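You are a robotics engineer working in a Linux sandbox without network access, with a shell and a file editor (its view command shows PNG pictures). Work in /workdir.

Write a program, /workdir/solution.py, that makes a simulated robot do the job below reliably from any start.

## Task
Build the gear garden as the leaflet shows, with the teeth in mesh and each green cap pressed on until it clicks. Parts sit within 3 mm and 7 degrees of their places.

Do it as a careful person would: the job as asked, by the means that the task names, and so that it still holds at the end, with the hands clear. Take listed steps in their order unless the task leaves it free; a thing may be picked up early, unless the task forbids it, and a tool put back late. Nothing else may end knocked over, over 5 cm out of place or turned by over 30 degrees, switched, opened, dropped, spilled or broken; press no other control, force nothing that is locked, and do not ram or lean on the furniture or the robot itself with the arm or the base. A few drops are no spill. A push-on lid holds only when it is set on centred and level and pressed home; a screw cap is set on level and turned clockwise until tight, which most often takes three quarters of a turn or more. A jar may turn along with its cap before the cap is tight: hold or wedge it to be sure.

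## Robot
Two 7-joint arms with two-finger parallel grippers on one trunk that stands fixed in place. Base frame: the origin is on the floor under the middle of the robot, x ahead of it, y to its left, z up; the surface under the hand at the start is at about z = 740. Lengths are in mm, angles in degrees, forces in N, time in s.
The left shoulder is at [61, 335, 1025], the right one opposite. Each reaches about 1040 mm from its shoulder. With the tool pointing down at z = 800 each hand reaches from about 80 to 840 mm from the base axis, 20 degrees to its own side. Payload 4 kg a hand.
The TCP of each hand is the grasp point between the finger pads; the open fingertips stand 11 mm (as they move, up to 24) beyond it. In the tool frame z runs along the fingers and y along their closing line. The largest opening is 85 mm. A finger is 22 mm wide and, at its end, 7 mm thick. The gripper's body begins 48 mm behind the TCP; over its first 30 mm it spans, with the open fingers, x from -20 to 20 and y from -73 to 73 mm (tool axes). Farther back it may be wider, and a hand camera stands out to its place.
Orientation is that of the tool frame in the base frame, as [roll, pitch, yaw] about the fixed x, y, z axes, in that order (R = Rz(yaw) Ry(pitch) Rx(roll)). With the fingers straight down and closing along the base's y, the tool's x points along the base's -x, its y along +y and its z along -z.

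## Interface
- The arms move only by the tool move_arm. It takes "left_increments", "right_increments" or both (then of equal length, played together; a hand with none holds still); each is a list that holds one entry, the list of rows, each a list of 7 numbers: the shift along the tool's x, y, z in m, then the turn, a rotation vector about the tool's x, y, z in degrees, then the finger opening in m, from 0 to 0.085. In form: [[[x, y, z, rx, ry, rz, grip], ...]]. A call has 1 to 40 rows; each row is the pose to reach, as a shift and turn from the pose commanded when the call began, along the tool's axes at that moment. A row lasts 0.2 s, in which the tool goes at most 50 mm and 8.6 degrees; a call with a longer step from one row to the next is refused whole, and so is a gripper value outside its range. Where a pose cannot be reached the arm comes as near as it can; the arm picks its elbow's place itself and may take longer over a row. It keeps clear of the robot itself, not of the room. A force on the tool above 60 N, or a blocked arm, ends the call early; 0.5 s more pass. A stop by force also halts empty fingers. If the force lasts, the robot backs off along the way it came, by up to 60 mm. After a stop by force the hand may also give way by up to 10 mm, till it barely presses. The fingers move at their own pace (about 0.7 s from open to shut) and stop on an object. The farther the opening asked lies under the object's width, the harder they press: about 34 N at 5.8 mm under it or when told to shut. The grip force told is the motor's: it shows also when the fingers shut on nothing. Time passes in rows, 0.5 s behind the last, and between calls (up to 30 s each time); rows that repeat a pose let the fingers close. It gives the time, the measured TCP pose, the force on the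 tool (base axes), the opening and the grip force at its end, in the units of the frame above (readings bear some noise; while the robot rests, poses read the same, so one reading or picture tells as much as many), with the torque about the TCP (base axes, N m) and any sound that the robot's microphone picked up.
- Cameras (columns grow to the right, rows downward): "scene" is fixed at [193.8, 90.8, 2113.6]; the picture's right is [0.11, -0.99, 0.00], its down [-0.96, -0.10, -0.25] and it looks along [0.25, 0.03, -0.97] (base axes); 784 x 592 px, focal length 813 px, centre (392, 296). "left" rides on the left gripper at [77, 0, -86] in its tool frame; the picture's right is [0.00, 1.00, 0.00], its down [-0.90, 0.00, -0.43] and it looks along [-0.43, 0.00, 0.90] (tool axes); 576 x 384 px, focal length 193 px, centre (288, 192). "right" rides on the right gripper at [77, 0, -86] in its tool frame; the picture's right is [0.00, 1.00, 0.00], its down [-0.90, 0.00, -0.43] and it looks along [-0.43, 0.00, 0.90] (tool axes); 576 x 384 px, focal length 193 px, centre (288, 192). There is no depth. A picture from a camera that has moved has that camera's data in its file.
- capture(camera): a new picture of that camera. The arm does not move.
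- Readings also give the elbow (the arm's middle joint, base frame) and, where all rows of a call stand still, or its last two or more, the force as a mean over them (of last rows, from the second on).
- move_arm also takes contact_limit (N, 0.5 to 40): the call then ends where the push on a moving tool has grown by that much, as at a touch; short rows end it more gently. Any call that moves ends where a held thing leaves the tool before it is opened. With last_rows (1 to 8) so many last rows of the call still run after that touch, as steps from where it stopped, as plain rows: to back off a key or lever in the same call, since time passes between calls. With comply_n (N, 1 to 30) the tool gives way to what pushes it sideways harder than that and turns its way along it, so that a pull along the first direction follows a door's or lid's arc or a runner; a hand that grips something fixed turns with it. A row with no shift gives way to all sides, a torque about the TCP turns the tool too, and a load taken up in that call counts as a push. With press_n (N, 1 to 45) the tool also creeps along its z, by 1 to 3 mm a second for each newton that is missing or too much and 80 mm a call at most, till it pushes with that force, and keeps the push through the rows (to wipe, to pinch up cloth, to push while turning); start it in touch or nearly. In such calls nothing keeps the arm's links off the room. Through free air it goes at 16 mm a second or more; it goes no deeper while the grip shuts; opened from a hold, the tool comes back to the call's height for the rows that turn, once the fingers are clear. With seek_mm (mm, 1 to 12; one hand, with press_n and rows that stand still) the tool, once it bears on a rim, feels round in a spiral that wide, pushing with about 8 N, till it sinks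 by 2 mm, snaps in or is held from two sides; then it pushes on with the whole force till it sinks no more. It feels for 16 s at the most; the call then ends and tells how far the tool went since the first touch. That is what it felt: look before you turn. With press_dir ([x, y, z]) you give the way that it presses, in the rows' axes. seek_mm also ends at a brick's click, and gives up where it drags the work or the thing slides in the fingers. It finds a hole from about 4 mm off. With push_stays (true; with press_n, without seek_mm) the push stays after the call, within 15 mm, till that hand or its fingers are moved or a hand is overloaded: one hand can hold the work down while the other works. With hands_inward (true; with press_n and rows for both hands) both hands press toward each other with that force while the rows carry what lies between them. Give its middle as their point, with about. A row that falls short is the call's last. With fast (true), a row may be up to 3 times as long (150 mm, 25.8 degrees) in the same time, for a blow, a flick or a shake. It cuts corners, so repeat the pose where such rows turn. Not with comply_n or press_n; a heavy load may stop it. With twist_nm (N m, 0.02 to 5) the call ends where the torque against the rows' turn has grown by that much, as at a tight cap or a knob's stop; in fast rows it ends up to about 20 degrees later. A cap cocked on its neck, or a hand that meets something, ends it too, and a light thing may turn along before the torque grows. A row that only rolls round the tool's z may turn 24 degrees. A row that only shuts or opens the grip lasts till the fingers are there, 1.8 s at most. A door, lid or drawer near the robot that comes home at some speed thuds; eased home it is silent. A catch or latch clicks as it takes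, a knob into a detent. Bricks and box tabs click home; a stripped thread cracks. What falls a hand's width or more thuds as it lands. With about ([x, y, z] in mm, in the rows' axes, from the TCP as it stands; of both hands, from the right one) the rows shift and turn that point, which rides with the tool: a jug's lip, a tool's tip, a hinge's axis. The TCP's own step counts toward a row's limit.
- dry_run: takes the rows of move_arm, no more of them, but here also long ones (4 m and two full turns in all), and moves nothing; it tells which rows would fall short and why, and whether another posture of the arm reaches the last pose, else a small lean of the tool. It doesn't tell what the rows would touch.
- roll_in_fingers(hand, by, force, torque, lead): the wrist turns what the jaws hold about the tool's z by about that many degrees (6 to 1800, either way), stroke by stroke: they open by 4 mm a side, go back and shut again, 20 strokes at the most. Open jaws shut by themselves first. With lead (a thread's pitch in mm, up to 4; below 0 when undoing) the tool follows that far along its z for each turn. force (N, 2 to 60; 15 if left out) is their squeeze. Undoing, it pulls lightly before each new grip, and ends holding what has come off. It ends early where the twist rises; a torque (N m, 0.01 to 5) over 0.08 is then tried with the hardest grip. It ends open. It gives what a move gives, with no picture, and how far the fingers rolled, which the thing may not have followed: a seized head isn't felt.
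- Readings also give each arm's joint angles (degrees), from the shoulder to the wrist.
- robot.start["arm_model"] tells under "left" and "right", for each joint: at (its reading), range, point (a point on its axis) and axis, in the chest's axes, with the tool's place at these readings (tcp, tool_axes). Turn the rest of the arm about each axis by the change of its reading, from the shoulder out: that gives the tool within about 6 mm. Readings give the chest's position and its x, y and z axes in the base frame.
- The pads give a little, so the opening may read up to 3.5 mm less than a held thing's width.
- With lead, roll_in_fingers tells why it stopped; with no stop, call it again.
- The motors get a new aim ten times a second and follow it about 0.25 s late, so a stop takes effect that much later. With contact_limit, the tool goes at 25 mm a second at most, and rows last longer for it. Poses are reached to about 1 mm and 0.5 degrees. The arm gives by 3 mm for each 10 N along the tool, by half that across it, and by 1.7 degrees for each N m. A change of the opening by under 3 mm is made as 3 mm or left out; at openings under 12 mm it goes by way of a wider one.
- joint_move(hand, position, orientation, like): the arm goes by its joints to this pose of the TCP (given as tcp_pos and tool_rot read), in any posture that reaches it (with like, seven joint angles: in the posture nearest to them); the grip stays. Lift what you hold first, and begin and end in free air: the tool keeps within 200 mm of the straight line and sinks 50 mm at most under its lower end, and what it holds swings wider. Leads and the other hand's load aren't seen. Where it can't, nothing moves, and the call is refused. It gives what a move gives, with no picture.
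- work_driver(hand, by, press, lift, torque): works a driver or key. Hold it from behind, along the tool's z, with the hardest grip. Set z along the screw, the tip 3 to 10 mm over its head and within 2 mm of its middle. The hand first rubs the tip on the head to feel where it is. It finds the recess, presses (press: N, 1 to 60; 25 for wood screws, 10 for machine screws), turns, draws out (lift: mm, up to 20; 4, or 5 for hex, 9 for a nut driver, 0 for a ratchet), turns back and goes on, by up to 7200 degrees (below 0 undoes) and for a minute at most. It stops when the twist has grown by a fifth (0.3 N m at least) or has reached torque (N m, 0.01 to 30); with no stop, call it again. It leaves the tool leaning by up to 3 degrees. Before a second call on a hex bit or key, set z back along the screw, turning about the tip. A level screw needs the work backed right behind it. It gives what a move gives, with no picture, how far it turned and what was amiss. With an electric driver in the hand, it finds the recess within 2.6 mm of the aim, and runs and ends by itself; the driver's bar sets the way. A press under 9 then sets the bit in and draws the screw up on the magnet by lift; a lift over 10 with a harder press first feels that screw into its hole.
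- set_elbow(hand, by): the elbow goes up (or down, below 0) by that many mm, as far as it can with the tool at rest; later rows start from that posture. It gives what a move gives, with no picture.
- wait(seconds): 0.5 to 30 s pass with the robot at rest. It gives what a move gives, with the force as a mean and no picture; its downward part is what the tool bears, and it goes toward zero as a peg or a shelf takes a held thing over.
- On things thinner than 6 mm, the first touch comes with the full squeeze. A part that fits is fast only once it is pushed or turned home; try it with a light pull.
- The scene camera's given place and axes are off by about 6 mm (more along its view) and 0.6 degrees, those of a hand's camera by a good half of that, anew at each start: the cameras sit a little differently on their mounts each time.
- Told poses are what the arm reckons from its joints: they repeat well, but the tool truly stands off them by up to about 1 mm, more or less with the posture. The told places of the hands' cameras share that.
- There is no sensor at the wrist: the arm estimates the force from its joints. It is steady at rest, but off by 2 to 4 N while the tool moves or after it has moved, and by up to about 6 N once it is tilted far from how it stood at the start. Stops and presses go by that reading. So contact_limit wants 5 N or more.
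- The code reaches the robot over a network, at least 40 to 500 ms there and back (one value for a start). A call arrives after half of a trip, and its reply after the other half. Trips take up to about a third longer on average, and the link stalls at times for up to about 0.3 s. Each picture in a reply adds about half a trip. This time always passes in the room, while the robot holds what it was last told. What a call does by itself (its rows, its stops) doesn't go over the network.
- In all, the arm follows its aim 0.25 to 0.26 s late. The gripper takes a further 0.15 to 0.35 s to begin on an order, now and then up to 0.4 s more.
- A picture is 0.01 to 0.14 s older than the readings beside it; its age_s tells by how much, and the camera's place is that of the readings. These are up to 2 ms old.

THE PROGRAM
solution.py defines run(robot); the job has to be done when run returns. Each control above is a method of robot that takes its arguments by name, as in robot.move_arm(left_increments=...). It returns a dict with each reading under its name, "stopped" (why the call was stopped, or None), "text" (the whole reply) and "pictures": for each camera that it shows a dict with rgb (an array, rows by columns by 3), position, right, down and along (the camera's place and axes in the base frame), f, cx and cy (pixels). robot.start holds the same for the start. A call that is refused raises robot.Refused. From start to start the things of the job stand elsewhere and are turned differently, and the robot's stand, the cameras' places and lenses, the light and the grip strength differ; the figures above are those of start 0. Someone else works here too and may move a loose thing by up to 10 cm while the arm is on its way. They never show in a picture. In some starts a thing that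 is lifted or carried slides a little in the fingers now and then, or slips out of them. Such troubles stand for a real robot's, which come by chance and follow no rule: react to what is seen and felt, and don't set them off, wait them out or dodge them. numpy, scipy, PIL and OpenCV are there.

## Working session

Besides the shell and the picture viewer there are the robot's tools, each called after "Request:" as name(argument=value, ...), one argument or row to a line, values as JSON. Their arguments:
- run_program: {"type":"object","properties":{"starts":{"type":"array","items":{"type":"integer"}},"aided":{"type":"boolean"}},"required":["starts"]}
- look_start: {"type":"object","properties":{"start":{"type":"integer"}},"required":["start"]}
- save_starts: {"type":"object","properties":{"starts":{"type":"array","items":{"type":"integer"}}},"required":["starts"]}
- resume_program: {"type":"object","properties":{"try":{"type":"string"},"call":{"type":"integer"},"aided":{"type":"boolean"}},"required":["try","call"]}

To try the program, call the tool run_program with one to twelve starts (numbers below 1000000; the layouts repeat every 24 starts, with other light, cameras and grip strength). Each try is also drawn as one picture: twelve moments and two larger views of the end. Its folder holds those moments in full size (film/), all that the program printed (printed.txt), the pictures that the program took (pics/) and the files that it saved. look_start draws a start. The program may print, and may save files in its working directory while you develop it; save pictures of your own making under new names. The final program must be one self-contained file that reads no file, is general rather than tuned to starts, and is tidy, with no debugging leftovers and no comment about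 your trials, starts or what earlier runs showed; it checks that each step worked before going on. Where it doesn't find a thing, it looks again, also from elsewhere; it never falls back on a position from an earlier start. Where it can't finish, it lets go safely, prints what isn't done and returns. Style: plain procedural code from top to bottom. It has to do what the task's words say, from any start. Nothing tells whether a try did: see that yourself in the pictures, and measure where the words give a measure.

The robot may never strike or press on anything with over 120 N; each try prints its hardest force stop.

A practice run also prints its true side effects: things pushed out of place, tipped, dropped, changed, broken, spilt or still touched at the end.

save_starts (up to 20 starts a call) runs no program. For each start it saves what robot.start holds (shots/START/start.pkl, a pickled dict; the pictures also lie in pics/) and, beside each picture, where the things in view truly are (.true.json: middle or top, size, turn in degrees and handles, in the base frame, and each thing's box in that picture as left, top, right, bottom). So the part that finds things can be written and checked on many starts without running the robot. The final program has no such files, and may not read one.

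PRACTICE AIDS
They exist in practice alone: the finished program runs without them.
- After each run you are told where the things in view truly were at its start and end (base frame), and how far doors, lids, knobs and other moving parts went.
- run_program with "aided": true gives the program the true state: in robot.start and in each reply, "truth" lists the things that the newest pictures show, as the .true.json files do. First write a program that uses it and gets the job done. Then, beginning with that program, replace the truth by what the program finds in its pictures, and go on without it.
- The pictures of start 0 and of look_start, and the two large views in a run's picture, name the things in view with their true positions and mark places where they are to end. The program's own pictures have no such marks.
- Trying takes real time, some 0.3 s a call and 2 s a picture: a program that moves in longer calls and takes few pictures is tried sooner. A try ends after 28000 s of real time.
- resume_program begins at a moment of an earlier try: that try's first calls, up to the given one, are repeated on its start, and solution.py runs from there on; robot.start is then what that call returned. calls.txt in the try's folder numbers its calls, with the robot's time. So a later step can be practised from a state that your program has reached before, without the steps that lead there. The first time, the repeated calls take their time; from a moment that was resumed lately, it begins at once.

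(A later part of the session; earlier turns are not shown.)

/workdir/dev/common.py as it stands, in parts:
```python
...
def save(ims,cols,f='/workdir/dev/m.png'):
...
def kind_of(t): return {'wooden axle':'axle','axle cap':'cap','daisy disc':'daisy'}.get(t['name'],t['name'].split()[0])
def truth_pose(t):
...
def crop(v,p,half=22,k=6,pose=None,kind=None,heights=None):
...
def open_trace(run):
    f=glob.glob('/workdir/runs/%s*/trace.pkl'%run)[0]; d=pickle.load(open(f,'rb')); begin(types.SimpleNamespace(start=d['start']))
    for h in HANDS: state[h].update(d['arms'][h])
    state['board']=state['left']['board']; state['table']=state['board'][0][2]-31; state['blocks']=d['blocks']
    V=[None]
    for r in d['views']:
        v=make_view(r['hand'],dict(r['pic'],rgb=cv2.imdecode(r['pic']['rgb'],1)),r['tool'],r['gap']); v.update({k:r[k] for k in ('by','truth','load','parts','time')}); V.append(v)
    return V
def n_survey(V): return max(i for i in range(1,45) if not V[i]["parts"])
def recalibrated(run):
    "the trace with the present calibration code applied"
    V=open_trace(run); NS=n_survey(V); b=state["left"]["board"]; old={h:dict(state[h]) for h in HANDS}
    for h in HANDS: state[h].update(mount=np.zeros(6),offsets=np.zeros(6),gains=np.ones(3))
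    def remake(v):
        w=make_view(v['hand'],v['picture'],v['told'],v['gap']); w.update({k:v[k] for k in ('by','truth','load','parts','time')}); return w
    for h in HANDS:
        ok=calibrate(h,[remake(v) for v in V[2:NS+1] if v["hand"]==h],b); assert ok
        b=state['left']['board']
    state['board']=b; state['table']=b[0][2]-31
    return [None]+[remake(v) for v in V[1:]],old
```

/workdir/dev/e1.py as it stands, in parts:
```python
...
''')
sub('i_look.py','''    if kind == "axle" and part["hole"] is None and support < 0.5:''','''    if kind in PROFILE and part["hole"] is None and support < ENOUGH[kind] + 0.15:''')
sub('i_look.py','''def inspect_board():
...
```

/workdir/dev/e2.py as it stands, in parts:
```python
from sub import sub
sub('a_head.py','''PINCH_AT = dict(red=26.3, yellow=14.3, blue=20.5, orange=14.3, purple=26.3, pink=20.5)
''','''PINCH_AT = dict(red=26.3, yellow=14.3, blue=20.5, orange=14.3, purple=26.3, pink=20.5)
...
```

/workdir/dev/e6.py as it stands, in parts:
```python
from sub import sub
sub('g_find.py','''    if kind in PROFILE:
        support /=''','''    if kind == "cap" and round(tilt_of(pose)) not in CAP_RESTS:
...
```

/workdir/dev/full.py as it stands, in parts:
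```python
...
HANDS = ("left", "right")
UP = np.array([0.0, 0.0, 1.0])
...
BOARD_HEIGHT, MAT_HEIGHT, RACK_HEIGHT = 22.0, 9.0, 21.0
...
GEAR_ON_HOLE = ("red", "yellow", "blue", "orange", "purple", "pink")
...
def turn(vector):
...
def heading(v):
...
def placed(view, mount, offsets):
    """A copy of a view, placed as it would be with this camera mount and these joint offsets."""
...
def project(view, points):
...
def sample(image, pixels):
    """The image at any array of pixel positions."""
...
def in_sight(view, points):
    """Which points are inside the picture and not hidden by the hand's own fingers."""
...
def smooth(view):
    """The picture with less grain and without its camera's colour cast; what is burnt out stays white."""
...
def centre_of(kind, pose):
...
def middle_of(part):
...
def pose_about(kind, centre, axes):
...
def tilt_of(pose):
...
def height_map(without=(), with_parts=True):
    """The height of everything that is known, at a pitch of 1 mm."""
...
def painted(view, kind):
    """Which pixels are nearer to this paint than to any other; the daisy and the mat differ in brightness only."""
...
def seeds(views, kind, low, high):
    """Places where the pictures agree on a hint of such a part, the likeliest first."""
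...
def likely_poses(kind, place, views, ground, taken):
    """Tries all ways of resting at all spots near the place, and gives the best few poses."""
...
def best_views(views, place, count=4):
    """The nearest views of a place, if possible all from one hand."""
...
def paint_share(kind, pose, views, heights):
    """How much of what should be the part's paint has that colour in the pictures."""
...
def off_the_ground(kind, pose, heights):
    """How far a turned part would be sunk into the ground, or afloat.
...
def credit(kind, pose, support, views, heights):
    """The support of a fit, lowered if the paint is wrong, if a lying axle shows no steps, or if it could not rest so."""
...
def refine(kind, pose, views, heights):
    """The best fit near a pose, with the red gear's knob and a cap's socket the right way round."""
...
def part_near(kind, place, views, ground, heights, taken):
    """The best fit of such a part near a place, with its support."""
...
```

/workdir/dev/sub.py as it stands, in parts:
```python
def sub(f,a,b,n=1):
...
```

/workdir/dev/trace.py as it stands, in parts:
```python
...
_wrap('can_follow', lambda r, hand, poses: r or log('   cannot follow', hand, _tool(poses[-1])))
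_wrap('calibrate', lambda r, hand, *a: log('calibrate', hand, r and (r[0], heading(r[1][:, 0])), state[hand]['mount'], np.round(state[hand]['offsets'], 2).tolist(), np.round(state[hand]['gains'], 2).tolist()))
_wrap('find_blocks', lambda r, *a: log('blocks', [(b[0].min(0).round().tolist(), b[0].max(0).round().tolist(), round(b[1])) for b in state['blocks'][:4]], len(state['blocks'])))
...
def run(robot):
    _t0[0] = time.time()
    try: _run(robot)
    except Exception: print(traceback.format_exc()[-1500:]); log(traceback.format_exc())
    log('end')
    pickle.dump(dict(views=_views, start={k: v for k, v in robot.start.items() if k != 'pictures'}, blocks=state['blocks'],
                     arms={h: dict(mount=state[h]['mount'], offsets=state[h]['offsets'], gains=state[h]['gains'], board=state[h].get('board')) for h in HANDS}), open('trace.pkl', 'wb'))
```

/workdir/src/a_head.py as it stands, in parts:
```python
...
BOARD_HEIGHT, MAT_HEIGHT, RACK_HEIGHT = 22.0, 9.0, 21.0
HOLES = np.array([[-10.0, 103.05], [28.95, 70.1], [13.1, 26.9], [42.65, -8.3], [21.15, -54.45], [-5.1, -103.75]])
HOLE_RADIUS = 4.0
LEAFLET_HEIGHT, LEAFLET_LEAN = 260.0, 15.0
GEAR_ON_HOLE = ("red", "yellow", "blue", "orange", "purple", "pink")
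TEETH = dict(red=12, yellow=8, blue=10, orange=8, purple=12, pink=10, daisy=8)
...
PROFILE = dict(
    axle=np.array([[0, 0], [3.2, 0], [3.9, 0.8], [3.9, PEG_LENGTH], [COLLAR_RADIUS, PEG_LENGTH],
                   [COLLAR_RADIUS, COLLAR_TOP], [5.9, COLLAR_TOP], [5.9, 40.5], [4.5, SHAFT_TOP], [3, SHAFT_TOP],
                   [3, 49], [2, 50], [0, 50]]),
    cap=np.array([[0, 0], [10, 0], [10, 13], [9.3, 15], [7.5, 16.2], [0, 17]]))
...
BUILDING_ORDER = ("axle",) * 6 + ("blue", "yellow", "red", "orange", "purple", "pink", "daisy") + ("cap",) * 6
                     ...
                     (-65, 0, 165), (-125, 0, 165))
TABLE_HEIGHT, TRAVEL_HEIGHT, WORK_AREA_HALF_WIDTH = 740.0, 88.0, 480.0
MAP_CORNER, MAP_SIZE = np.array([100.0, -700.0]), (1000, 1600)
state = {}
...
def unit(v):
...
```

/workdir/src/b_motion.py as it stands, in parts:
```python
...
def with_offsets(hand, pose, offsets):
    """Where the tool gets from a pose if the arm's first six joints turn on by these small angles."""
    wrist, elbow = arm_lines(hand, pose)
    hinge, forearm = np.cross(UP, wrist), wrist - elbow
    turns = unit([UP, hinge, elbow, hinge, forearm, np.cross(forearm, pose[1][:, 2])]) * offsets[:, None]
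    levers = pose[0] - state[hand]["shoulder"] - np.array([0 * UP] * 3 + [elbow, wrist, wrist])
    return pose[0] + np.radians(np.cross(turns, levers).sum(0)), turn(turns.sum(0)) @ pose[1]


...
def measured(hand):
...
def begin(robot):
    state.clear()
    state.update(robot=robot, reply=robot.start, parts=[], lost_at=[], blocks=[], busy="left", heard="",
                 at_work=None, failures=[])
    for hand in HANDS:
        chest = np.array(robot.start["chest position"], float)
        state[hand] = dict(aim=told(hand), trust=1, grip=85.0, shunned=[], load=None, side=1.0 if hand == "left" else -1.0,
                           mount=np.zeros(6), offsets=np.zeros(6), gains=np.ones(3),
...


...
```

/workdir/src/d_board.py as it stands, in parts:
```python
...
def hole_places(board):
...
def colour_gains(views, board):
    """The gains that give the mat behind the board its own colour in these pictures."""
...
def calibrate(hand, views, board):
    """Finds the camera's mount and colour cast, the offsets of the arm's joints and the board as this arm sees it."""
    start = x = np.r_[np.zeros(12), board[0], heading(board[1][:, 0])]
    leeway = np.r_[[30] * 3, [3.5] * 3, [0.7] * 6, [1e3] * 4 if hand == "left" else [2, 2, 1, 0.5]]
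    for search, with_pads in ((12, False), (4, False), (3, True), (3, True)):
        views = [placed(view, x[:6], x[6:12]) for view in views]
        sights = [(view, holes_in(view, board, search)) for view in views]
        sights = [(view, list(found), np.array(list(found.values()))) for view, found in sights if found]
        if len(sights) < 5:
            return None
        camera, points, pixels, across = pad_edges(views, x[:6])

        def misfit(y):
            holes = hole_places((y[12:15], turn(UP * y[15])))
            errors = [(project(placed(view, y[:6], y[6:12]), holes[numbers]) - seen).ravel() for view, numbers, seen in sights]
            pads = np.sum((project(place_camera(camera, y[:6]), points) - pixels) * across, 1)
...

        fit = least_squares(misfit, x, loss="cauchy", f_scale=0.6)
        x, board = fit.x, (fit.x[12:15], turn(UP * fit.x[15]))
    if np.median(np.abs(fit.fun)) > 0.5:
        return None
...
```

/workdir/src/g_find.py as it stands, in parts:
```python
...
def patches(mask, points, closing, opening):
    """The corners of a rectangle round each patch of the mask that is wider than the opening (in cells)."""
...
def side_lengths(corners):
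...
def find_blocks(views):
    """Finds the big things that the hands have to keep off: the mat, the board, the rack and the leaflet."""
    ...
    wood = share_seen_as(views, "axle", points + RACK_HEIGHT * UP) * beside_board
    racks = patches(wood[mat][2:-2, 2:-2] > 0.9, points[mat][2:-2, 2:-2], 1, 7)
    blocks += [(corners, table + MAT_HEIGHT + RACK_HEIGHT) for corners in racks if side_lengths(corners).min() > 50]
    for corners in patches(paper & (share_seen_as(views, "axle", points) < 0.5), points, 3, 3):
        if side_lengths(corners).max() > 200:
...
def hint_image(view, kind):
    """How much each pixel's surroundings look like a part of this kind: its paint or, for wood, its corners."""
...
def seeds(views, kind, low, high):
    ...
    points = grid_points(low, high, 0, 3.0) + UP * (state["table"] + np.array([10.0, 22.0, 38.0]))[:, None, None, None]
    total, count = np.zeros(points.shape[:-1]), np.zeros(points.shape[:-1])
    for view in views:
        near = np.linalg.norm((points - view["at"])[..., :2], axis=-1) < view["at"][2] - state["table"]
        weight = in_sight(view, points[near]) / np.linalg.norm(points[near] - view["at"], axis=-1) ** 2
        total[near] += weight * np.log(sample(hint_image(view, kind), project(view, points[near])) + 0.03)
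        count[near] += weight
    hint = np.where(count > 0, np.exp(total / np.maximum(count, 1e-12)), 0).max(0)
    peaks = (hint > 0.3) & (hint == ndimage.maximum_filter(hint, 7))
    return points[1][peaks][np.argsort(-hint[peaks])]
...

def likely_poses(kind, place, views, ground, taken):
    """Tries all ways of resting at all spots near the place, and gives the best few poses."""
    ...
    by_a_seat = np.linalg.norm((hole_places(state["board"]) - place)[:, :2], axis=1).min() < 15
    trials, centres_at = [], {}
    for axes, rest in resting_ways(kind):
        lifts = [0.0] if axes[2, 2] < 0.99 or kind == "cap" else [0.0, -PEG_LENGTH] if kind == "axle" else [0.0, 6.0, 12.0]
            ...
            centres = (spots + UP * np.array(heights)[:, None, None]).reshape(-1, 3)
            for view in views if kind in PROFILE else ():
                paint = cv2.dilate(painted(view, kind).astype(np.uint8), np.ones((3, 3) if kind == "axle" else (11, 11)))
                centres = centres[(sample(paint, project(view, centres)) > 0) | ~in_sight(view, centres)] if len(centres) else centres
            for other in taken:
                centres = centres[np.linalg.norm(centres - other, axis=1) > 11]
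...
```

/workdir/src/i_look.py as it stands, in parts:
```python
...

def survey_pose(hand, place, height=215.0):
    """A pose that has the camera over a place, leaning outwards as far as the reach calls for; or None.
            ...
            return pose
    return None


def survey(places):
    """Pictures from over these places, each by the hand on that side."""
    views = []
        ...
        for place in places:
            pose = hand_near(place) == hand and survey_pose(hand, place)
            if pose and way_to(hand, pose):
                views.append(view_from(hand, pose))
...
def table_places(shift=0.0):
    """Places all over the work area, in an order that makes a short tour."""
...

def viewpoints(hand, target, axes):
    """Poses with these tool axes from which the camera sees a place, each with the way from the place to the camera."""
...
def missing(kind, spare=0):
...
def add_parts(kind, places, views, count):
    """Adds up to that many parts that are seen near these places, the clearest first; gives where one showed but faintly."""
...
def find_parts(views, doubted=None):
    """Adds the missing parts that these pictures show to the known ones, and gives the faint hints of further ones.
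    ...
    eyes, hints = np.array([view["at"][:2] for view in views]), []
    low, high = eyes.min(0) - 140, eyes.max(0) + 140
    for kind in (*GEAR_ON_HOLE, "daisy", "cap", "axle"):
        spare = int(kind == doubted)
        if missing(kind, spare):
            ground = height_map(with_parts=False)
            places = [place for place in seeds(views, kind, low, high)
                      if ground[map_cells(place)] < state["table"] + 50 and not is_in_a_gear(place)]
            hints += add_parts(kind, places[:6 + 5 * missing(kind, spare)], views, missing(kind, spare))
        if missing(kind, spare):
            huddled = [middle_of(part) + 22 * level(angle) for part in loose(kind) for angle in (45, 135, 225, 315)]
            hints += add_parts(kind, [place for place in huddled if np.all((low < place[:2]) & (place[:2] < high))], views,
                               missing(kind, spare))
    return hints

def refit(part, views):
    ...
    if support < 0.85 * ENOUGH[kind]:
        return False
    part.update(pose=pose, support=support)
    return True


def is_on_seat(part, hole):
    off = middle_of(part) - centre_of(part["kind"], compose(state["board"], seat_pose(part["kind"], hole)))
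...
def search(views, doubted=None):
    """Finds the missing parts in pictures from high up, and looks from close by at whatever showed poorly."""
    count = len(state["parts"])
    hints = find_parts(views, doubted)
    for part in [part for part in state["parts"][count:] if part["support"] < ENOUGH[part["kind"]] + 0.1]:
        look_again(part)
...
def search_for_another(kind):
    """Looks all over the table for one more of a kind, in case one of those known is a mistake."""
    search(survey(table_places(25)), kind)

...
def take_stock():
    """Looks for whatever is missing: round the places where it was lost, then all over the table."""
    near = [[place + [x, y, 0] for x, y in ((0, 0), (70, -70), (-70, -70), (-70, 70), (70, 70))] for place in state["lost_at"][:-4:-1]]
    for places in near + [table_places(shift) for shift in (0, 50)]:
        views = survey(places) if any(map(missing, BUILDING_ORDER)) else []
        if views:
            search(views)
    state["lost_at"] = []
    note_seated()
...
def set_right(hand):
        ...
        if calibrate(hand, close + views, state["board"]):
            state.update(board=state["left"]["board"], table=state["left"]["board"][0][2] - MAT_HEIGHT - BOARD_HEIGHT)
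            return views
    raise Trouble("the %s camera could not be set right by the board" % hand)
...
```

```bash
cd /workdir/dev && sed -n '/PLAN red/,/not on its seat/p' ../runs/033_start118/log.txt | head -12 | cut -c1-190;  sed -n '/  5[0-9][0-9] .*PLAN axle/,/ 608 /p' ../runs/033_start111/log.txt | head -14 | cut -c1-190; cat > t72.py <<'E'
from common import *
V=open_trace('033_start104'); n=n_survey(V)
c=np.array([523,-97,782.]); p=pose_about('axle',c,np.eye(3))
views=[]
for h in HANDS: views+=[v for v in V[2:n+1] if v['hand']==h][8:]
vs=best_views(views,c,6)+[V[44],V[45]]
ims=[crop(v,c,half=45,k=2.8) for v in vs]
H=height_map(); G=height_map(with_parts=False)
print([round(s[0]) for s in seeds(views,'axle',c[:2]-100,c[:2]+100)[:0]], seeds(views,'axle',np.array([300,-400]),np.array([900,600]))[:25].round().tolist())
s,q=part_near('axle',c-[0,0,20],views,G,H,[]); print(s,q and (centre_of('axle',q),tilt_of(q)))
q,s=refine('axle',p,vs[:4],H); print(s,centre_of('axle',q),credit('axle',q,s,vs[:4],H),off_the_ground('axle',q,H))
V=open_trace('033_start118')
ims+=[crop(V[k],np.array([585,268,790.]),half=45,k=2.8) for k in (171,172,173,174,175,176,177,178)]
save(ims,4)
E
rm -f m.png; timeout 300 python t72.py
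```

```text
  849 1135 PLAN red left cost 2.0 pick [695.8 561.6 773.3] lean 0^ side -78 open 31.0 | place [570.5 303.1 801.2] lean 0^ side -67 0  w 21.0
  860 1143    grip 15.0 -> 21.1 16.6
  865 1150    in hand #171 21.1 red [567.9 307.3 840.9] t0 h-112 err [-0.1  0.3 -1.1] t0 yaw -0.4 | moved [ 0.3  0.1 -1.4] [-0.  -0.4  0.4] 
  865 1150    seat 0 offset [-0.7 -0.7 -0. ]
  872 1167    lower short 0.9 xy [0.  0.5] F [-0.6 -0.7  3.3]
  880 1178    refit #174 False 0.67 red [584.7 268.5 787.9] t0 h-112
  880 1178    forget red [584.7 268.5 787.9] t0 h-112 None
  880 1178 find_parts 2 views, to #174 missing {'red': 1}
  886 1185    refit #176 False 0.75 axle [585.2 268.8 782.4] t0 h0 err [ 0.2  0.8 -0.6] t0
  892 1191    refit #178 False 0.75 axle [585.2 268.8 782.4] t0 h0 err [ 0.2  0.8 -0.6] t0
  899 1199    refit #180 False 0.75 axle [585.2 268.8 782.4] t0 h0 err [ 0.2  0.8 -0.6] t0
  899 1199    forget axle [585.2 268.8 782.4] t0 h0 err [ 0.2  0.8 -0.6] t0 0
  532  693 PLAN axle right cost 0.7 pick [ 661.1 -187.5  793.5] lean 0v side 9 open 21.8 | place [590.2  61.9 803.1] lean 0v side 10 5  w 11.8
  544  701    grip 0.0 -> 11.7 28.8
  549  708    in hand #107 11.7 axle [507.8  48.2 857.1] t15 h9 err [-3.2  0.2  3.1] t0 | moved [-2.9  0.  -2.4] [  0.  -14.9   0. ] 
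  549  708    seat 5 offset [-0.5  0.6  0. ]
  552  712    in hand #108 11.7 axle [589.1  62.7 854.5] t0 h-88 err [-3.9 -0.3  1.5] t15 | moved [0. 0. 0.] [0. 0. 0.] AGAIN
  558  719    lower short 13.5 xy [-0.1  0.2] F [0.3 1.  1.5]
  561  722    lower short 13.4 xy [ 0.1 -0.3] F [-0.3  1.   0.1]
  564  726    lower short 13.4 xy [0.7 0.3] F [ 0.5  2.1 -1. ]
  566  729    lower short 13.3 xy [-0.6  0.2] F [-0.3  2.   0.4]
  569  732    lower short 13.3 xy [ 0.8 -0.5] F [-0.6  1.9  1.2]
  572  736    lower short 13.4 xy [-0.4  0.2] F [-1.5  2.4  1.9]
  574  739    lower short 13.5 xy [-0.  -0.1] F [-0.9  2.4  1.2]
  577  742    lower short 13.5 xy [0.2 0.4] F [2.1 0.  0.8]
  580  746    lower short 13.0 xy [-0.2 -0.2] F [-1.2  2.2  1. ]
[] [[423.0, 206.0, 763.0], [870.0, 284.0, 763.0], [495.0, -361.0, 763.0], [546.0, -181.0, 763.0], [756.0, 143.0, 763.0], [897.0, 44.0, 763.0], [621.0, -97.0, 763.0], [603.0, 491.0, 763.0], [450.0, -49.0, 763.0], [546.0, -370.0, 763.0], [507.0, -160.0, 763.0], [438.0, -181.0, 763.0], [573.0, -97.0, 763.0], [528.0, -358.0, 763.0], [576.0, -142.0, 763.0], [522.0, -55.0, 763.0], [525.0, -142.0, 763.0], [576.0, -52.0, 763.0], [501.0, -379.0, 763.0], [522.0, -100.0, 763.0], [435.0, 377.0, 763.0], [603.0, -394.0, 763.0], [519.0, -400.0, 763.0], [459.0, -121.0, 763.0], [573.0, -400.0, 763.0]]
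0.2018573696436097 (array([517.79, -99.46, 785.38]), 0.0)
0.3924226894184099 [522.55 -97.71 781.81] 0.3924226894184099 -22.306878963459667
```

View /workdir/dev/m.png

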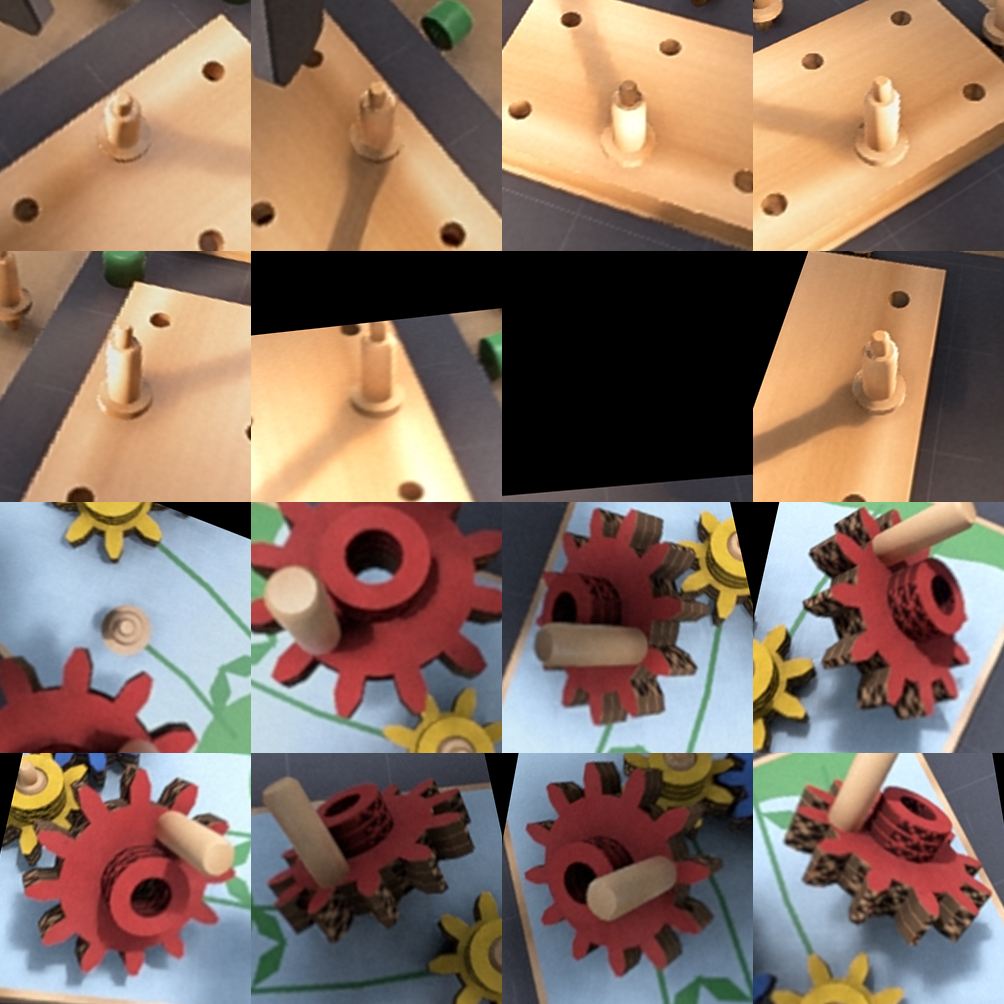

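```bash
cd /workdir/dev && cat > t72.py <<'E'
from common import *
V=open_trace('033_start104'); n=n_survey(V)
c=np.array([523,-97,782.]); p=pose_about('axle',c,np.eye(3))
views=[]
for h in HANDS: views+=[v for v in V[2:n+1] if v['hand']==h][8:]
H=height_map(); G=height_map(with_parts=False)
vs=best_views(views,c-[0,0,20],4)
ims=[crop(v,c,half=45,k=2.8) for v in vs]
ims+=[crop(dict(v,rgb=np.dstack([painted(v,'axle')*255]*3).astype(np.uint8)),c,half=45,k=2.8) for v in vs]
ims+=[crop(v,c,half=45,k=2.8,pose=p,kind='axle') for v in vs]
for q in likely_poses('axle',c-[0,0,20],vs[:3],G,[]): print(centre_of('axle',q),tilt_of(q),refine('axle',q,vs,H)[1])
for v in vs: print(v['rgb'][tuple(np.rint(project(v,c)).astype(int)[::-1])],painted(v,'axle')[tuple(np.rint(project(v,c)).astype(int)[::-1])], refine('axle',p,[v],H)[1])
save(ims,4)
E
rm -f m.png; timeout 300 python t72.py
```

```text
[517.8 -99.  783. ] 0.0 0.20637967477730168
[ 508.2 -103.8  764. ] 117.0 0.2530728976925281
[ 505.  -103.8  759. ] 100.0 0.3200976689384284
[ 508.2 -100.6  762. ] 82.0 0.2930219727400223
[506.6 -91.  764. ] 65.0 0.280428909370856
[ 508.2 -111.8  764. ] 117.0 0.2834530937976022
[128  77  40] False 0.39189918236964605
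[173 115  74] True 0.3817941794719917
[254 255 239] False 0.4698616096619169
[224 163 107] True 0.4616263075421871
```

View /workdir/dev/m.png

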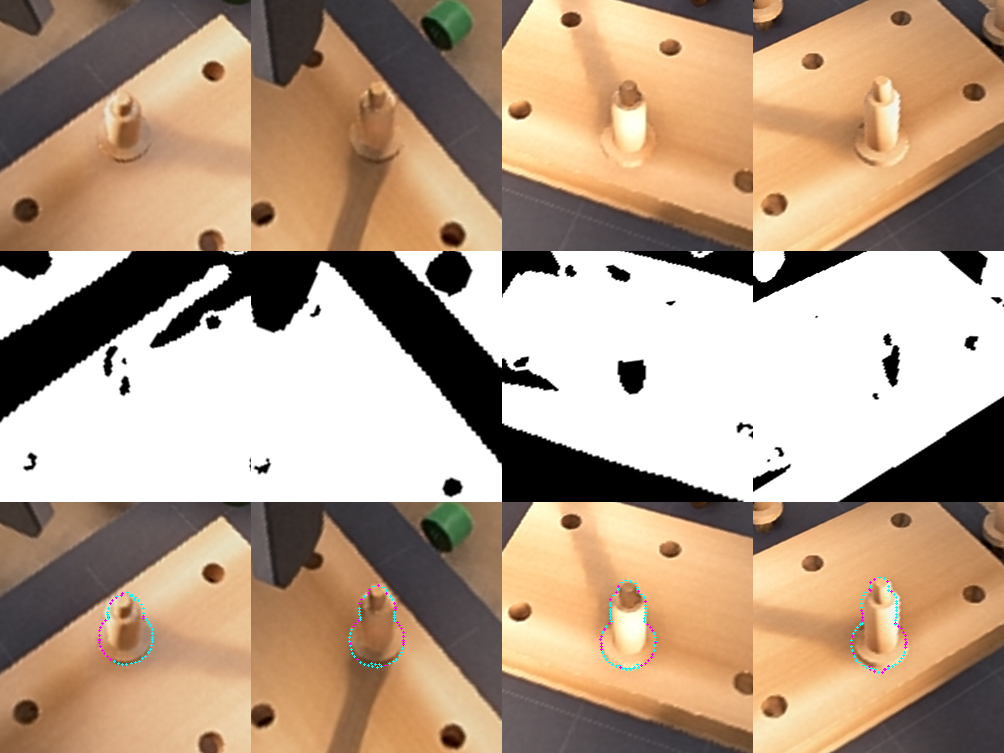

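```bash
cd /workdir/dev && cat > e7.py <<'E'
from sub import sub
sub('g_find.py','''                paint = cv2.dilate(painted(view, kind).astype(np.uint8), np.ones((3, 3) if kind == "axle" else (11, 11)))
                centres = centres[(sample(paint, project(view, centres)) > 0) | ~in_sight(view, centres)] if len(centres) else centres
''','''                centres = centres[(sample(paint, project(view, centres)) > 0) | ~in_sight(view, centres)]
''')
sub('g_find.py','''            for view in views if kind in PROFILE else ():
''','''            for view, paint in zip(views, paints):
''')
sub('g_find.py','''    trials, centres_at = [], {}
''','''    paints = [near_paint(view, kind) for view in views if kind in PROFILE]
    trials, centres_at = [], {}
''')
sub('g_find.py','''def likely_poses(''','''def near_paint(view, kind):
    """The pixels at which a turned part's middle may show; light wood is often burnt out."""
    if kind == "cap":
        return cv2.dilate(painted(view, kind).astype(np.uint8), np.ones((11, 11)))
    return cv2.dilate((painted(view, kind) | (view["rgb"][..., 0] > 245)).astype(np.uint8), np.ones((5, 5)))


def likely_poses(''')
sub('g_find.py','''    racks = patches(wood[mat][2:-2, 2:-2] > 0.9, points[mat][2:-2, 2:-2], 1, 7)
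    blocks += [(corners, table + MAT_HEIGHT + RACK_HEIGHT) for corners in racks if side_lengths(corners).min() > 50]
''','''    for corners in patches(wood[mat][2:-2, 2:-2] > 0.9, points[mat][2:-2, 2:-2], 1, 7):
        short, long = sorted(np.diff(corners[:3], axis=0), key=np.linalg.norm)
        if np.linalg.norm(short) > 50:
            blocks.append((corners, table + MAT_HEIGHT + RACK_HEIGHT))
            state["rack_holes"] += [np.r_[corners.mean(0) + hole @ unit([short, long]), blocks[-1][1]] for hole in RACK_HOLES]
''')
sub('a_head.py','''HOLE_RADIUS = 4.0
''','''HOLE_RADIUS = 4.0
RACK_HOLES = np.array(list(product((-25.0, 25.0), (-45.0, 0.0, 45.0))))
''')
sub('b_motion.py','''blocks=[], busy="left", heard="",
                 at_work=None, failures=[])''','''blocks=[], rack_holes=[], busy="left", heard="",
                 at_work=None, failures=[], surveys=0)''')
sub('i_look.py','''    low, high = eyes.min(0) - 140, eyes.max(0) + 140
    for kind''','''    low, high = eyes.min(0) - 140, eyes.max(0) + 140

    def in_range(places):
        return [place for place in places if np.all((low < place[:2]) & (place[:2] < high))]

    for kind''')
sub('i_look.py','''            hints += add_parts(kind, places[:6 + 5 * missing(kind, spare)], views, missing(kind, spare))
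''','''            places = places[:4 + len(views) + 5 * missing(kind, spare)] + in_range(state["rack_holes"]) * (kind == "axle")
            hints += add_parts(kind, places, views, missing(kind, spare))
''')
sub('i_look.py','''            hints += add_parts(kind, [place for place in huddled if np.all((low < place[:2]) & (place[:2] < high))], views,
                               missing(kind, spare))
''','''            hints += add_parts(kind, in_range(huddled), views, missing(kind, spare))
''')
sub('i_look.py','''def survey_pose(hand, place, height=215.0):''','''def survey_pose(hand, place, height):''')
sub('i_look.py','''def survey(places):
    """Pictures from over these places, each by the hand on that side."""''','''def survey(places, height=SURVEY_HEIGHT):
    """Pictures from over these places, each by the hand on that side."""''')
sub('i_look.py','''survey_pose(hand, place)
''','''survey_pose(hand, place, height)
''')
sub('i_look.py','''def viewpoints(''','''def survey_anew():
    """Pictures of the whole work area, each time from other places than the times before."""
    shift, height = FURTHER_SURVEYS[state["surveys"] % len(FURTHER_SURVEYS)]
    state["surveys"] += 1
    return survey(table_places(shift), height)


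def viewpoints(''')
sub('i_look.py','''    search(survey(table_places(25)), kind)''','''    search(survey_anew(), kind)''')
sub('i_look.py','''    near = [[place + [x, y, 0] for x, y in ((0, 0), (70, -70), (-70, -70), (-70, 70), (70, 70))] for place in state["lost_at"][:-4:-1]]
    for places in near + [table_places(shift) for shift in (0, 50)]:
        views = survey(places) if any(map(missing, BUILDING_ORDER)) else []
        if views:
            search(views)
''','''    for place in state["lost_at"][:-4:-1]:
        if any(map(missing, BUILDING_ORDER)):
            search(survey([place + [x, y, 0] for x, y in ((0, 0), (70, -70), (-70, -70), (-70, 70), (70, 70))]))
    for _ in range(2):
        if any(map(missing, BUILDING_ORDER)):
            search(survey_anew())
''')
sub('i_look.py','''    hints = find_parts(views, doubted)
''','''    hints = find_parts(views, doubted) if views else []
''')
sub('a_head.py','''TABLE_HEIGHT, TRAVEL''','''# The camera's height for a first survey of the table; shifts and heights for further ones.
SURVEY_HEIGHT, FURTHER_SURVEYS = 215.0, ((50, 195.0), (0, 170.0), (25, 240.0), (75, 170.0), (-25, 195.0), (0, 215.0))
TABLE_HEIGHT, TRAVEL''')
E
python e7.py; cat > t69.py <<'E'
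from common import *
for run in sys.argv[1:]:
    V=open_trace(run) if run>'032' else recalibrated(run)[0]; n=n_survey(V)
    T={}
    for v in V[1:]:
        for t in v['truth']:
            if v['time']<=V[n]['time']: T[tuple(np.round(t['centre'],-1))]=t
    views=[]
    for h in HANDS: views+=[v for v in V[2:n+1] if v['hand']==h][8:]
    find_blocks([V[1]]+views)
    t0=time.time(); hints=find_parts(views)
    out=[]
    for p in state['parts']:
        d=min([np.linalg.norm(np.array(t['centre'])-[0,0,9*(p['kind']=='red')]-middle_of(p)) for t in T.values() if kind_of(t)==p['kind']]+[99])
        if 3.5<d<15 or p['support']<.45 or d>15 and p['kind']!='cap': out.append('%s %.2f %s t%d d%.1f'%(p['kind'],p['support'],middle_of(p).round(),tilt_of(p['pose']),d))
    log=open(glob.glob('/workdir/runs/%s*/log.txt'%run)[0]).read().split('find_parts')
    oldsup=[float(l.split('found ')[1][:4]) for l in log[0].split('\n') if 'found ' in l]
    print(run,len(views),'%.0fs'%(time.time()-t0),'missing',{k:missing(k) for k in BUILDING_ORDER if missing(k)},'sup %.3f'%np.mean([p['support'] for p in state['parts']]),'| old',log[1].split('\n')[0].split('missing')[1],'%.3f'%np.mean(oldsup),out,'hints',[(k,p.round().tolist()) for k,p in hints if missing(k)],'rack',np.mean(state['rack_holes'],0).round()[:2],flush=True)
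E
(timeout 570 python t69.py 033_start104 033_start111 033_start112 033_start109 033_start116 033_start117 033_start118 033_start119 > o1.txt 2>&1 &); sleep 3; timeout 560 python t69.py 032_start98 032_start102 032_start108 032_start113 031_start74 031_start80 031_start75; sleep 10; cat o1.txt
```

```text
032_start98 24 33s missing {} sup 0.692 | old  {} 0.691 ['axle 0.42 [ 453. -121.  769.] t0 d3.9'] hints [] rack [548. -97.]
032_start102 24 37s missing {} sup 0.686 | old  {} 0.685 [] hints [] rack [549. -96.]
032_start108 24 28s missing {} sup 0.663 | old  {} 0.664 [] hints [] rack [548. -96.]
032_start113 24 42s missing {'axle': 1} sup 0.669 | old  {'axle': 1} 0.669 ['axle 0.44 [ 457. -108.  765.] t0 d1.4', 'axle 0.39 [ 602. -249.  749.] t99 d1.8'] hints [('axle', [526.0, -259.0, 749.0]), ('axle', [518.0, -152.0, 778.0]), ('axle', [614.0, -108.0, 775.0])] rack [549. -97.]
031_start74 20 42s missing {'axle': 1, 'orange': 1} sup 0.654 | old  {'axle': 3, 'orange': 1, 'daisy': 1} 0.649 ['axle 0.38 [445. -80. 765.] t0 d0.5'] hints [('orange', [395.0, 234.0, 752.0]), ('axle', [456.0, -122.0, 763.0]), ('axle', [410.0, 222.0, 753.0]), ('axle', [556.0, 622.0, 754.0])] rack [548. -98.]
031_start80 20 44s missing {'axle': 2} sup 0.630 | old  {'axle': 5, 'daisy': 1, 'cap': 3} 0.586 ['pink 0.43 [432. 506. 754.] t0 d1.8', 'axle 0.39 [ 436. -175.  766.] t0 d1.8'] hints [('axle', [556.0, 621.0, 761.0]), ('axle', [518.0, 20.0, 764.0]), ('axle', [416.0, 186.0, 754.0])] rack [550. -96.]
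031_start75 20 32s missing {} sup 0.642 | old  {} 0.633 ['axle 0.45 [ 434. -161.  766.] t0 d0.9'] hints [] rack [549. -97.]
033_start104 24 35s missing {'orange': 1} sup 0.633 | old  {'axle': 1, 'orange': 1} 0.646 ['pink 0.44 [431. 505. 752.] t0 d0.6', 'axle 0.39 [523. -98. 782.] t0 d1.3', 'axle 0.36 [449. -48. 766.] t0 d1.6'] hints [] rack [547. -98.]
033_start111 24 45s missing {'axle': 1} sup 0.632 | old  {'axle': 1} 0.632 ['axle 0.45 [ 458. -166.  766.] t0 d1.0', 'axle 0.39 [523. -96. 782.] t0 d0.9'] hints [('axle', [582.0, -152.0, 779.0]), ('axle', [618.0, -28.0, 791.0])] rack [548. -97.]
033_start112 24 31s missing {} sup 0.701 | old  {} 0.700 [] hints [] rack [548. -97.]
033_start109 24 33s missing {} sup 0.627 | old  {} 0.627 [] hints [] rack [548. -47.]
033_start116 24 32s missing {} sup 0.703 | old  {} 0.701 [] hints [] rack [ 548. -146.]
033_start117 24 30s missing {} sup 0.681 | old  {} 0.681 ['axle 0.42 [ 687. -254.  750.] t100 d1.8'] hints [] rack [549. -96.]
033_start118 24 47s missing {'axle': 1} sup 0.643 | old  {'axle': 1} 0.643 ['axle 0.65 [703.   2. 777.] t0 d3.6', 'axle 0.59 [ 717. -193.  778.] t0 d3.9', 'axle 0.42 [420. -95. 751.] t100 d3.0'] hints [('axle', [769.0, -195.0, 771.0]), ('axle', [457.0, 464.0, 759.0]), ('axle', [599.0, -139.0, 792.0])] rack [550. -96.]
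```

```bash
cd /workdir/dev && head -2 ../runs/033_start118/log.txt | cut -c1-220; cat > t72.py <<'E'
from common import *
ims=[]
for run,k,c in (('033_start104','orange',[424,209,752.]),('031_start74','orange',[395,235,752.]),('033_start111','axle',[449,-53,765.])):
    V=open_trace(run) if run>'032' else recalibrated(run)[0]; n=n_survey(V); c=np.array(c)
    views=[]
    for h in HANDS: views+=[v for v in V[2:n+1] if v['hand']==h][8:]
    H=height_map(); G=height_map(with_parts=False)
    vs=best_views(views,c+[0,0,10],4)
    t=[t for v in V[1:n+1] for t in v['truth'] if kind_of(t)==k and np.linalg.norm(t['centre']-c)<5][0]; p=truth_pose(t)
    ims+=[crop(v,c,half=45,k=2.4,pose=p,kind=k) for v in vs]
    ims+=[crop(dict(v,rgb=np.dstack([painted(v,k)*255]*3).astype(np.uint8)),c,half=45,k=2.4) for v in vs]
    q,s=refine(k,p,vs,H); print(run,'from truth',round(s,2),'credit',round(credit(k,q,s,vs,H),2),'paint',paint_share(k,q,vs,H),'seeds',[i for i,x in enumerate(seeds(views,k,np.array([300,-400]),np.array([900,600]))) if np.linalg.norm((x-c)[:2])<20], 'near',part_near(k,c,views,G,H,[])[0])
    for v in vs: print(v['hand'],(v['at']-c).round(),smooth(v)[tuple(np.rint(project(v,c+[14,0,0])).astype(int)[::-1])].round(),smooth(v)[tuple(np.rint(project(v,c+[-40,0,-12])).astype(int)[::-1])].round(), round(refine(k,p,[v],H)[1],2))
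save(ims,4)
E
rm -f m.png; timeout 300 python t72.py
```

```text
   86   84 calibrate left (array([595.3, 165.8, 770.4]), 0.08730829583935996) [-0.7  0.5  2.7 -0.1  0.1 -0.1] [-0.0, 0.06, 0.0, -0.04, 0.06, -0.02] [0.87, 0.89, 0.87]
  148  148 calibrate right (array([595.4, 165.8, 774.6]), 0.06627710414747763) [ 4.5  1.1 -1.6 -0.2  0.1 -0.2] [0.1, -0.25, -0.01, -0.06, -0.04, 0.26] [1.04, 1.08, 1.05]
033_start104 from truth 0.39 credit 0.39 paint 0.6076788902282715 seeds [] near 0.37596373522831233
left [ -6.  12. 200.] [153. 102.  68.] [187. 188. 188.] 0.43
left [  -5. -108.  200.] [164.  99.  54.] [188. 188. 188.] 0.42
left [151.   9. 200.] [165. 102.  61.] [188. 188. 188.] 0.37
right [ 152. -235.  204.] [41. 18.  5.] [177. 185. 165.] 0.67Traceback (most recent call last):
  File "/workdir/dev/t72.py", line 12, in <module>
    q,s=refine(k,p,vs,H); print(run,'from truth',round(s,2),'credit',round(credit(k,q,s,vs,H),2),'paint',paint_share(k,q,vs,H),'seeds',[i for i,x in enumerate(seeds(views,k,np.array([300,-400]),np.array([900,600]))) if np.linalg.norm((x-c)[:2])<20], 'near',part_near(k,c,views,G,H,[])[0])
                                                                           ~~~~~~^^^^^^^^^^^^
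  File "/workdir/dev/full.py", line 1035, in credit
    return support * min(1.0, 0.4 + paint_share(kind, pose, views, heights))
                                    ~~~~~~~~~~~^^^^^^^^^^^^^^^^^^^^^^^^^^^^
  File "/workdir/dev/full.py", line 1002, in paint_share
    votes = np.concatenate(votes)
ValueError: need at least one array to concatenate
```

View /workdir/dev/m.png

```text
The path /workdir/dev/m.png does not exist. Please provide a valid path.
```

```bash
cd /workdir/dev && sed -i "s/('031_start74','orange',\[395,235,752.\]),/('033_start118','axle',[770,-200,765.]),/" t72.py && rm -f m.png; timeout 300 python t72.py
```

```text
033_start104 from truth 0.39 credit 0.39 paint 0.6076788902282715 seeds [] near 0.37596373522831233
left [ -6.  12. 200.] [153. 102.  68.] [187. 188. 188.] 0.43
left [  -5. -108.  200.] [164.  99.  54.] [188. 188. 188.] 0.42
left [151.   9. 200.] [165. 102.  61.] [188. 188. 188.] 0.37
right [ 152. -235.  204.] [41. 18.  5.] [177. 185. 165.] 0.67
033_start118 from truth 0.52 credit 0.52 paint 1.0 seeds [5] near 0.4521575390136242
right [-35. -43. 206.] [113.  96.  77.] [44. 35. 24.] 0.58
right [-37.  67. 206.] [59. 49. 38.] [42. 34. 25.] 0.63
right [-36. 177. 205.] [128. 108.  84.] [59. 49. 36.] 0.55
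left [-39. 295. 197.] [145. 122.  93.] [141. 118.  91.] 0.52
033_start111 from truth 0.42 credit 0.42 paint 0.9616861939430237 seeds [1] near 0.1923769574849576
right [-27.  26. 191.] [77. 64. 52.] [239. 204. 163.] 0.32
right [-24. -80. 190.] [153. 130. 109.] [247. 216. 179.] 0.47
right [ 128. -194.  189.] [190. 159. 125.] [212. 181. 141.] 0.6
right [127. -84. 191.] [148. 123.  99.] [229. 197. 157.] 0.44
```

View /workdir/dev/m.png

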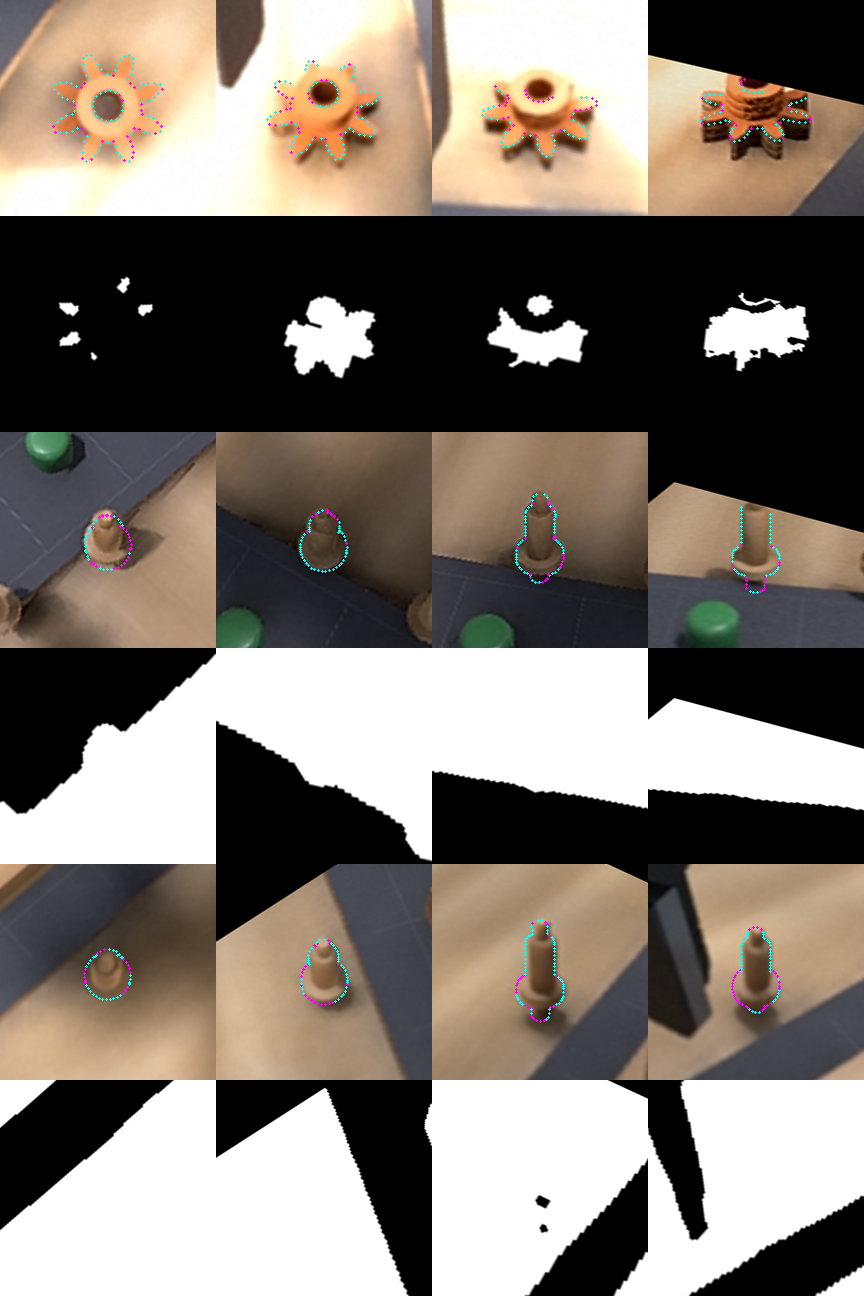

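```bash
cd /workdir/dev && grep -n '\["board"\]' ../src/*.py | grep -v 'state\["board"\]' | cut -c1-170; cat > e8.py <<'E'
from sub import sub
sub('b_motion.py','''    """Where the tool gets from a pose if the arm's first six joints turn on by these small angles."""''','''    """Where the tool gets from a pose with nine small offsets: turns of the arm's first six joints and a shift."""''')
sub('b_motion.py','''* offsets[:, None]''','''* offsets[:6, None]''')
sub('b_motion.py','''np.radians(np.cross(turns, levers).sum(0)), turn''','''np.radians(np.cross(turns, levers).sum(0)) + offsets[6:], turn''')
sub('b_motion.py','''offsets=np.zeros(6)''','''offsets=np.zeros(9)''')
sub('d_board.py','''    """Finds the camera's mount and colour cast, the offsets of the arm's joints and the board as this arm sees it."""
    start = x = np.r_[np.zeros(12), board[0], heading(board[1][:, 0])]
    leeway = np.r_[[30] * 3, [3.5] * 3, [0.7] * 6, [1e3] * 4 if hand == "left" else [2, 2, 1, 0.5]]
''','''    """Finds the camera's mount and colour cast and the arm's offsets; tells whether that worked.

    The left arm measures the board's pose, and the right arm is shifted to agree with it."""
    start = x = np.r_[np.zeros(15), board[0], heading(board[1][:, 0])]
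    leeway = np.r_[[30] * 3, [3.5] * 3, [0.7] * 6, [0.01] * 3 + [1e3] * 4 if hand == "left" else [2] * 3 + [0.01] * 4]
''')
sub('d_board.py','''placed(view, x[:6], x[6:12])''','''placed(view, x[:6], x[6:15])''')
sub('d_board.py','''hole_places((y[12:15], turn(UP * y[15])))''','''hole_places((y[15:18], turn(UP * y[18])))''')
sub('d_board.py','''placed(view, y[:6], y[6:12])''','''placed(view, y[:6], y[6:15])''')
sub('d_board.py','''(fit.x[12:15], turn(UP * fit.x[15]))''','''(fit.x[15:18], turn(UP * fit.x[18]))''')
sub('d_board.py','''        if len(sights) < 5:
            return None''','''        if len(sights) < 5:
            return False''')
sub('d_board.py','''        return None
    state[hand].update(mount=x[:6], offsets=x[6:12], gains=colour_gains(views, board), board=board)
    state[hand].update(aim=measured(hand), trust=0)
    return board
''','''        return False
    state.update(board=board, table=board[0][2] - MAT_HEIGHT - BOARD_HEIGHT)
    state[hand].update(mount=x[:6], offsets=x[6:15], gains=colour_gains(views, board))
    state[hand].update(aim=measured(hand), trust=0)
    return True
''')
sub('i_look.py','''            state.update(board=state["left"]["board"], table=state["left"]["board"][0][2] - MAT_HEIGHT - BOARD_HEIGHT)
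''','')
sub('g_find.py','''        total[near] += weight * np.log(sample(hint_image(view, kind), project(view, points[near])) + 0.03)
        count[near] += weight
    hint = np.where(count > 0, np.exp(total / np.maximum(count, 1e-12)), 0).max(0)
    peaks = (hint > 0.3) & (hint == ndimage.maximum_filter(hint, 7))''','''        total[near] += weight * np.log(sample(hint_image(view, kind), project(view, points[near])) + doubt)
        count[near] += weight
    hint = np.where(count > 0, np.exp(total / np.maximum(count, 1e-12)) - doubt, 0).max(0)
    peaks = (hint > (0.15 if kind in GEAR_ON_HOLE else 0.25)) & (hint == ndimage.maximum_filter(hint, 7))''')
sub('g_find.py','''    total, count = np.zeros(points.shape[:-1]), np.zeros(points.shape[:-1])
    for view in views:
        near = np.linalg.norm((points - view["at"])[..., :2], axis=-1) < view["at"][2] - state["table"]
''','''    total, count = np.zeros(points.shape[:-1]), np.zeros(points.shape[:-1])
    doubt = 0.2 if kind in GEAR_ON_HOLE else 0.03
    for view in views:
        near = np.linalg.norm((points - view["at"])[..., :2], axis=-1) < view["at"][2] - state["table"]
''')
E
python e8.py; cat > t78.py <<'E'
from common import *
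V=open_trace('033_start111'); n=n_survey(V); c=np.array([449,-53,765.])
views=[]
for h in HANDS: views+=[v for v in V[2:n+1] if v['hand']==h][8:]
H=height_map(); G=height_map(with_parts=False); vs=best_views(views,c)
for q in likely_poses('axle',c,vs[:3],G,[]):
    p,s=refine('axle',q,vs,H); print(centre_of('axle',q),tilt_of(q),s,credit('axle',p,s,vs,H))
E
python - <<'E'
import re
s=open('/workdir/dev/common.py').read()
s=s.replace("""    for h in HANDS: state[h].update(d['arms'][h])
    state['board']=state['left']['board']; state['table']""","""    for h in HANDS:
        state[h].update(d['arms'][h])
        if len(state[h]['offsets'])==6: state[h]['offsets']=np.r_[state[h]['offsets'],d['arms']['left']['board'][0]-state[h]['board'][0]]
    state['board']=state['left']['board']; state['table']""")
s=s.replace("offsets=np.zeros(6)","offsets=np.zeros(9)").replace("        b=state['left']['board']\n","        b=state['board']\n")
open('/workdir/dev/common.py','w').write(s)
s=open('/workdir/dev/trace.py').read()
s=s.replace("r and (r[0], heading(r[1][:, 0]))","r and (state['board'][0], round(heading(state['board'][1][:, 0]), 2))").replace("board=state[h].get('board')","board=state.get('board')")
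open('/workdir/dev/trace.py','w').write(s)
E
timeout 200 python t78.py
```

```text
../src/h_plan.py:178:    targets = [compose(state[hand]["board"], pose) for pose in goal["poses"]]
../src/i_look.py:363:            state.update(board=state["left"]["board"], table=state["left"]["board"][0][2] - MAT_HEIGHT - BOARD_HEIGHT)
../src/j_work.py:150:    board = state[hand]["board"]
../src/j_work.py:185:    target = compose(state[hand]["board"], seat)[0]
[456.6 -53.4 766. ] 0.0 0.2031128056000457 0.2031128056000457
[459.8 -45.4 755. ] 117.0 0.14356244080747155 0.14356244080747155
[463.  -37.4 753. ] 82.0 0.16675993720462035 0.14458966285421448
[463.  -35.8 750. ] 100.0 0.16514842431442023 0.08558270091997469
[459.8 -50.2 755. ] 65.0 0.16492605044912864 0.15535440247165222
[461.4 -37.4 755. ] 117.0 0.16589752850687198 0.12398747232613651
```

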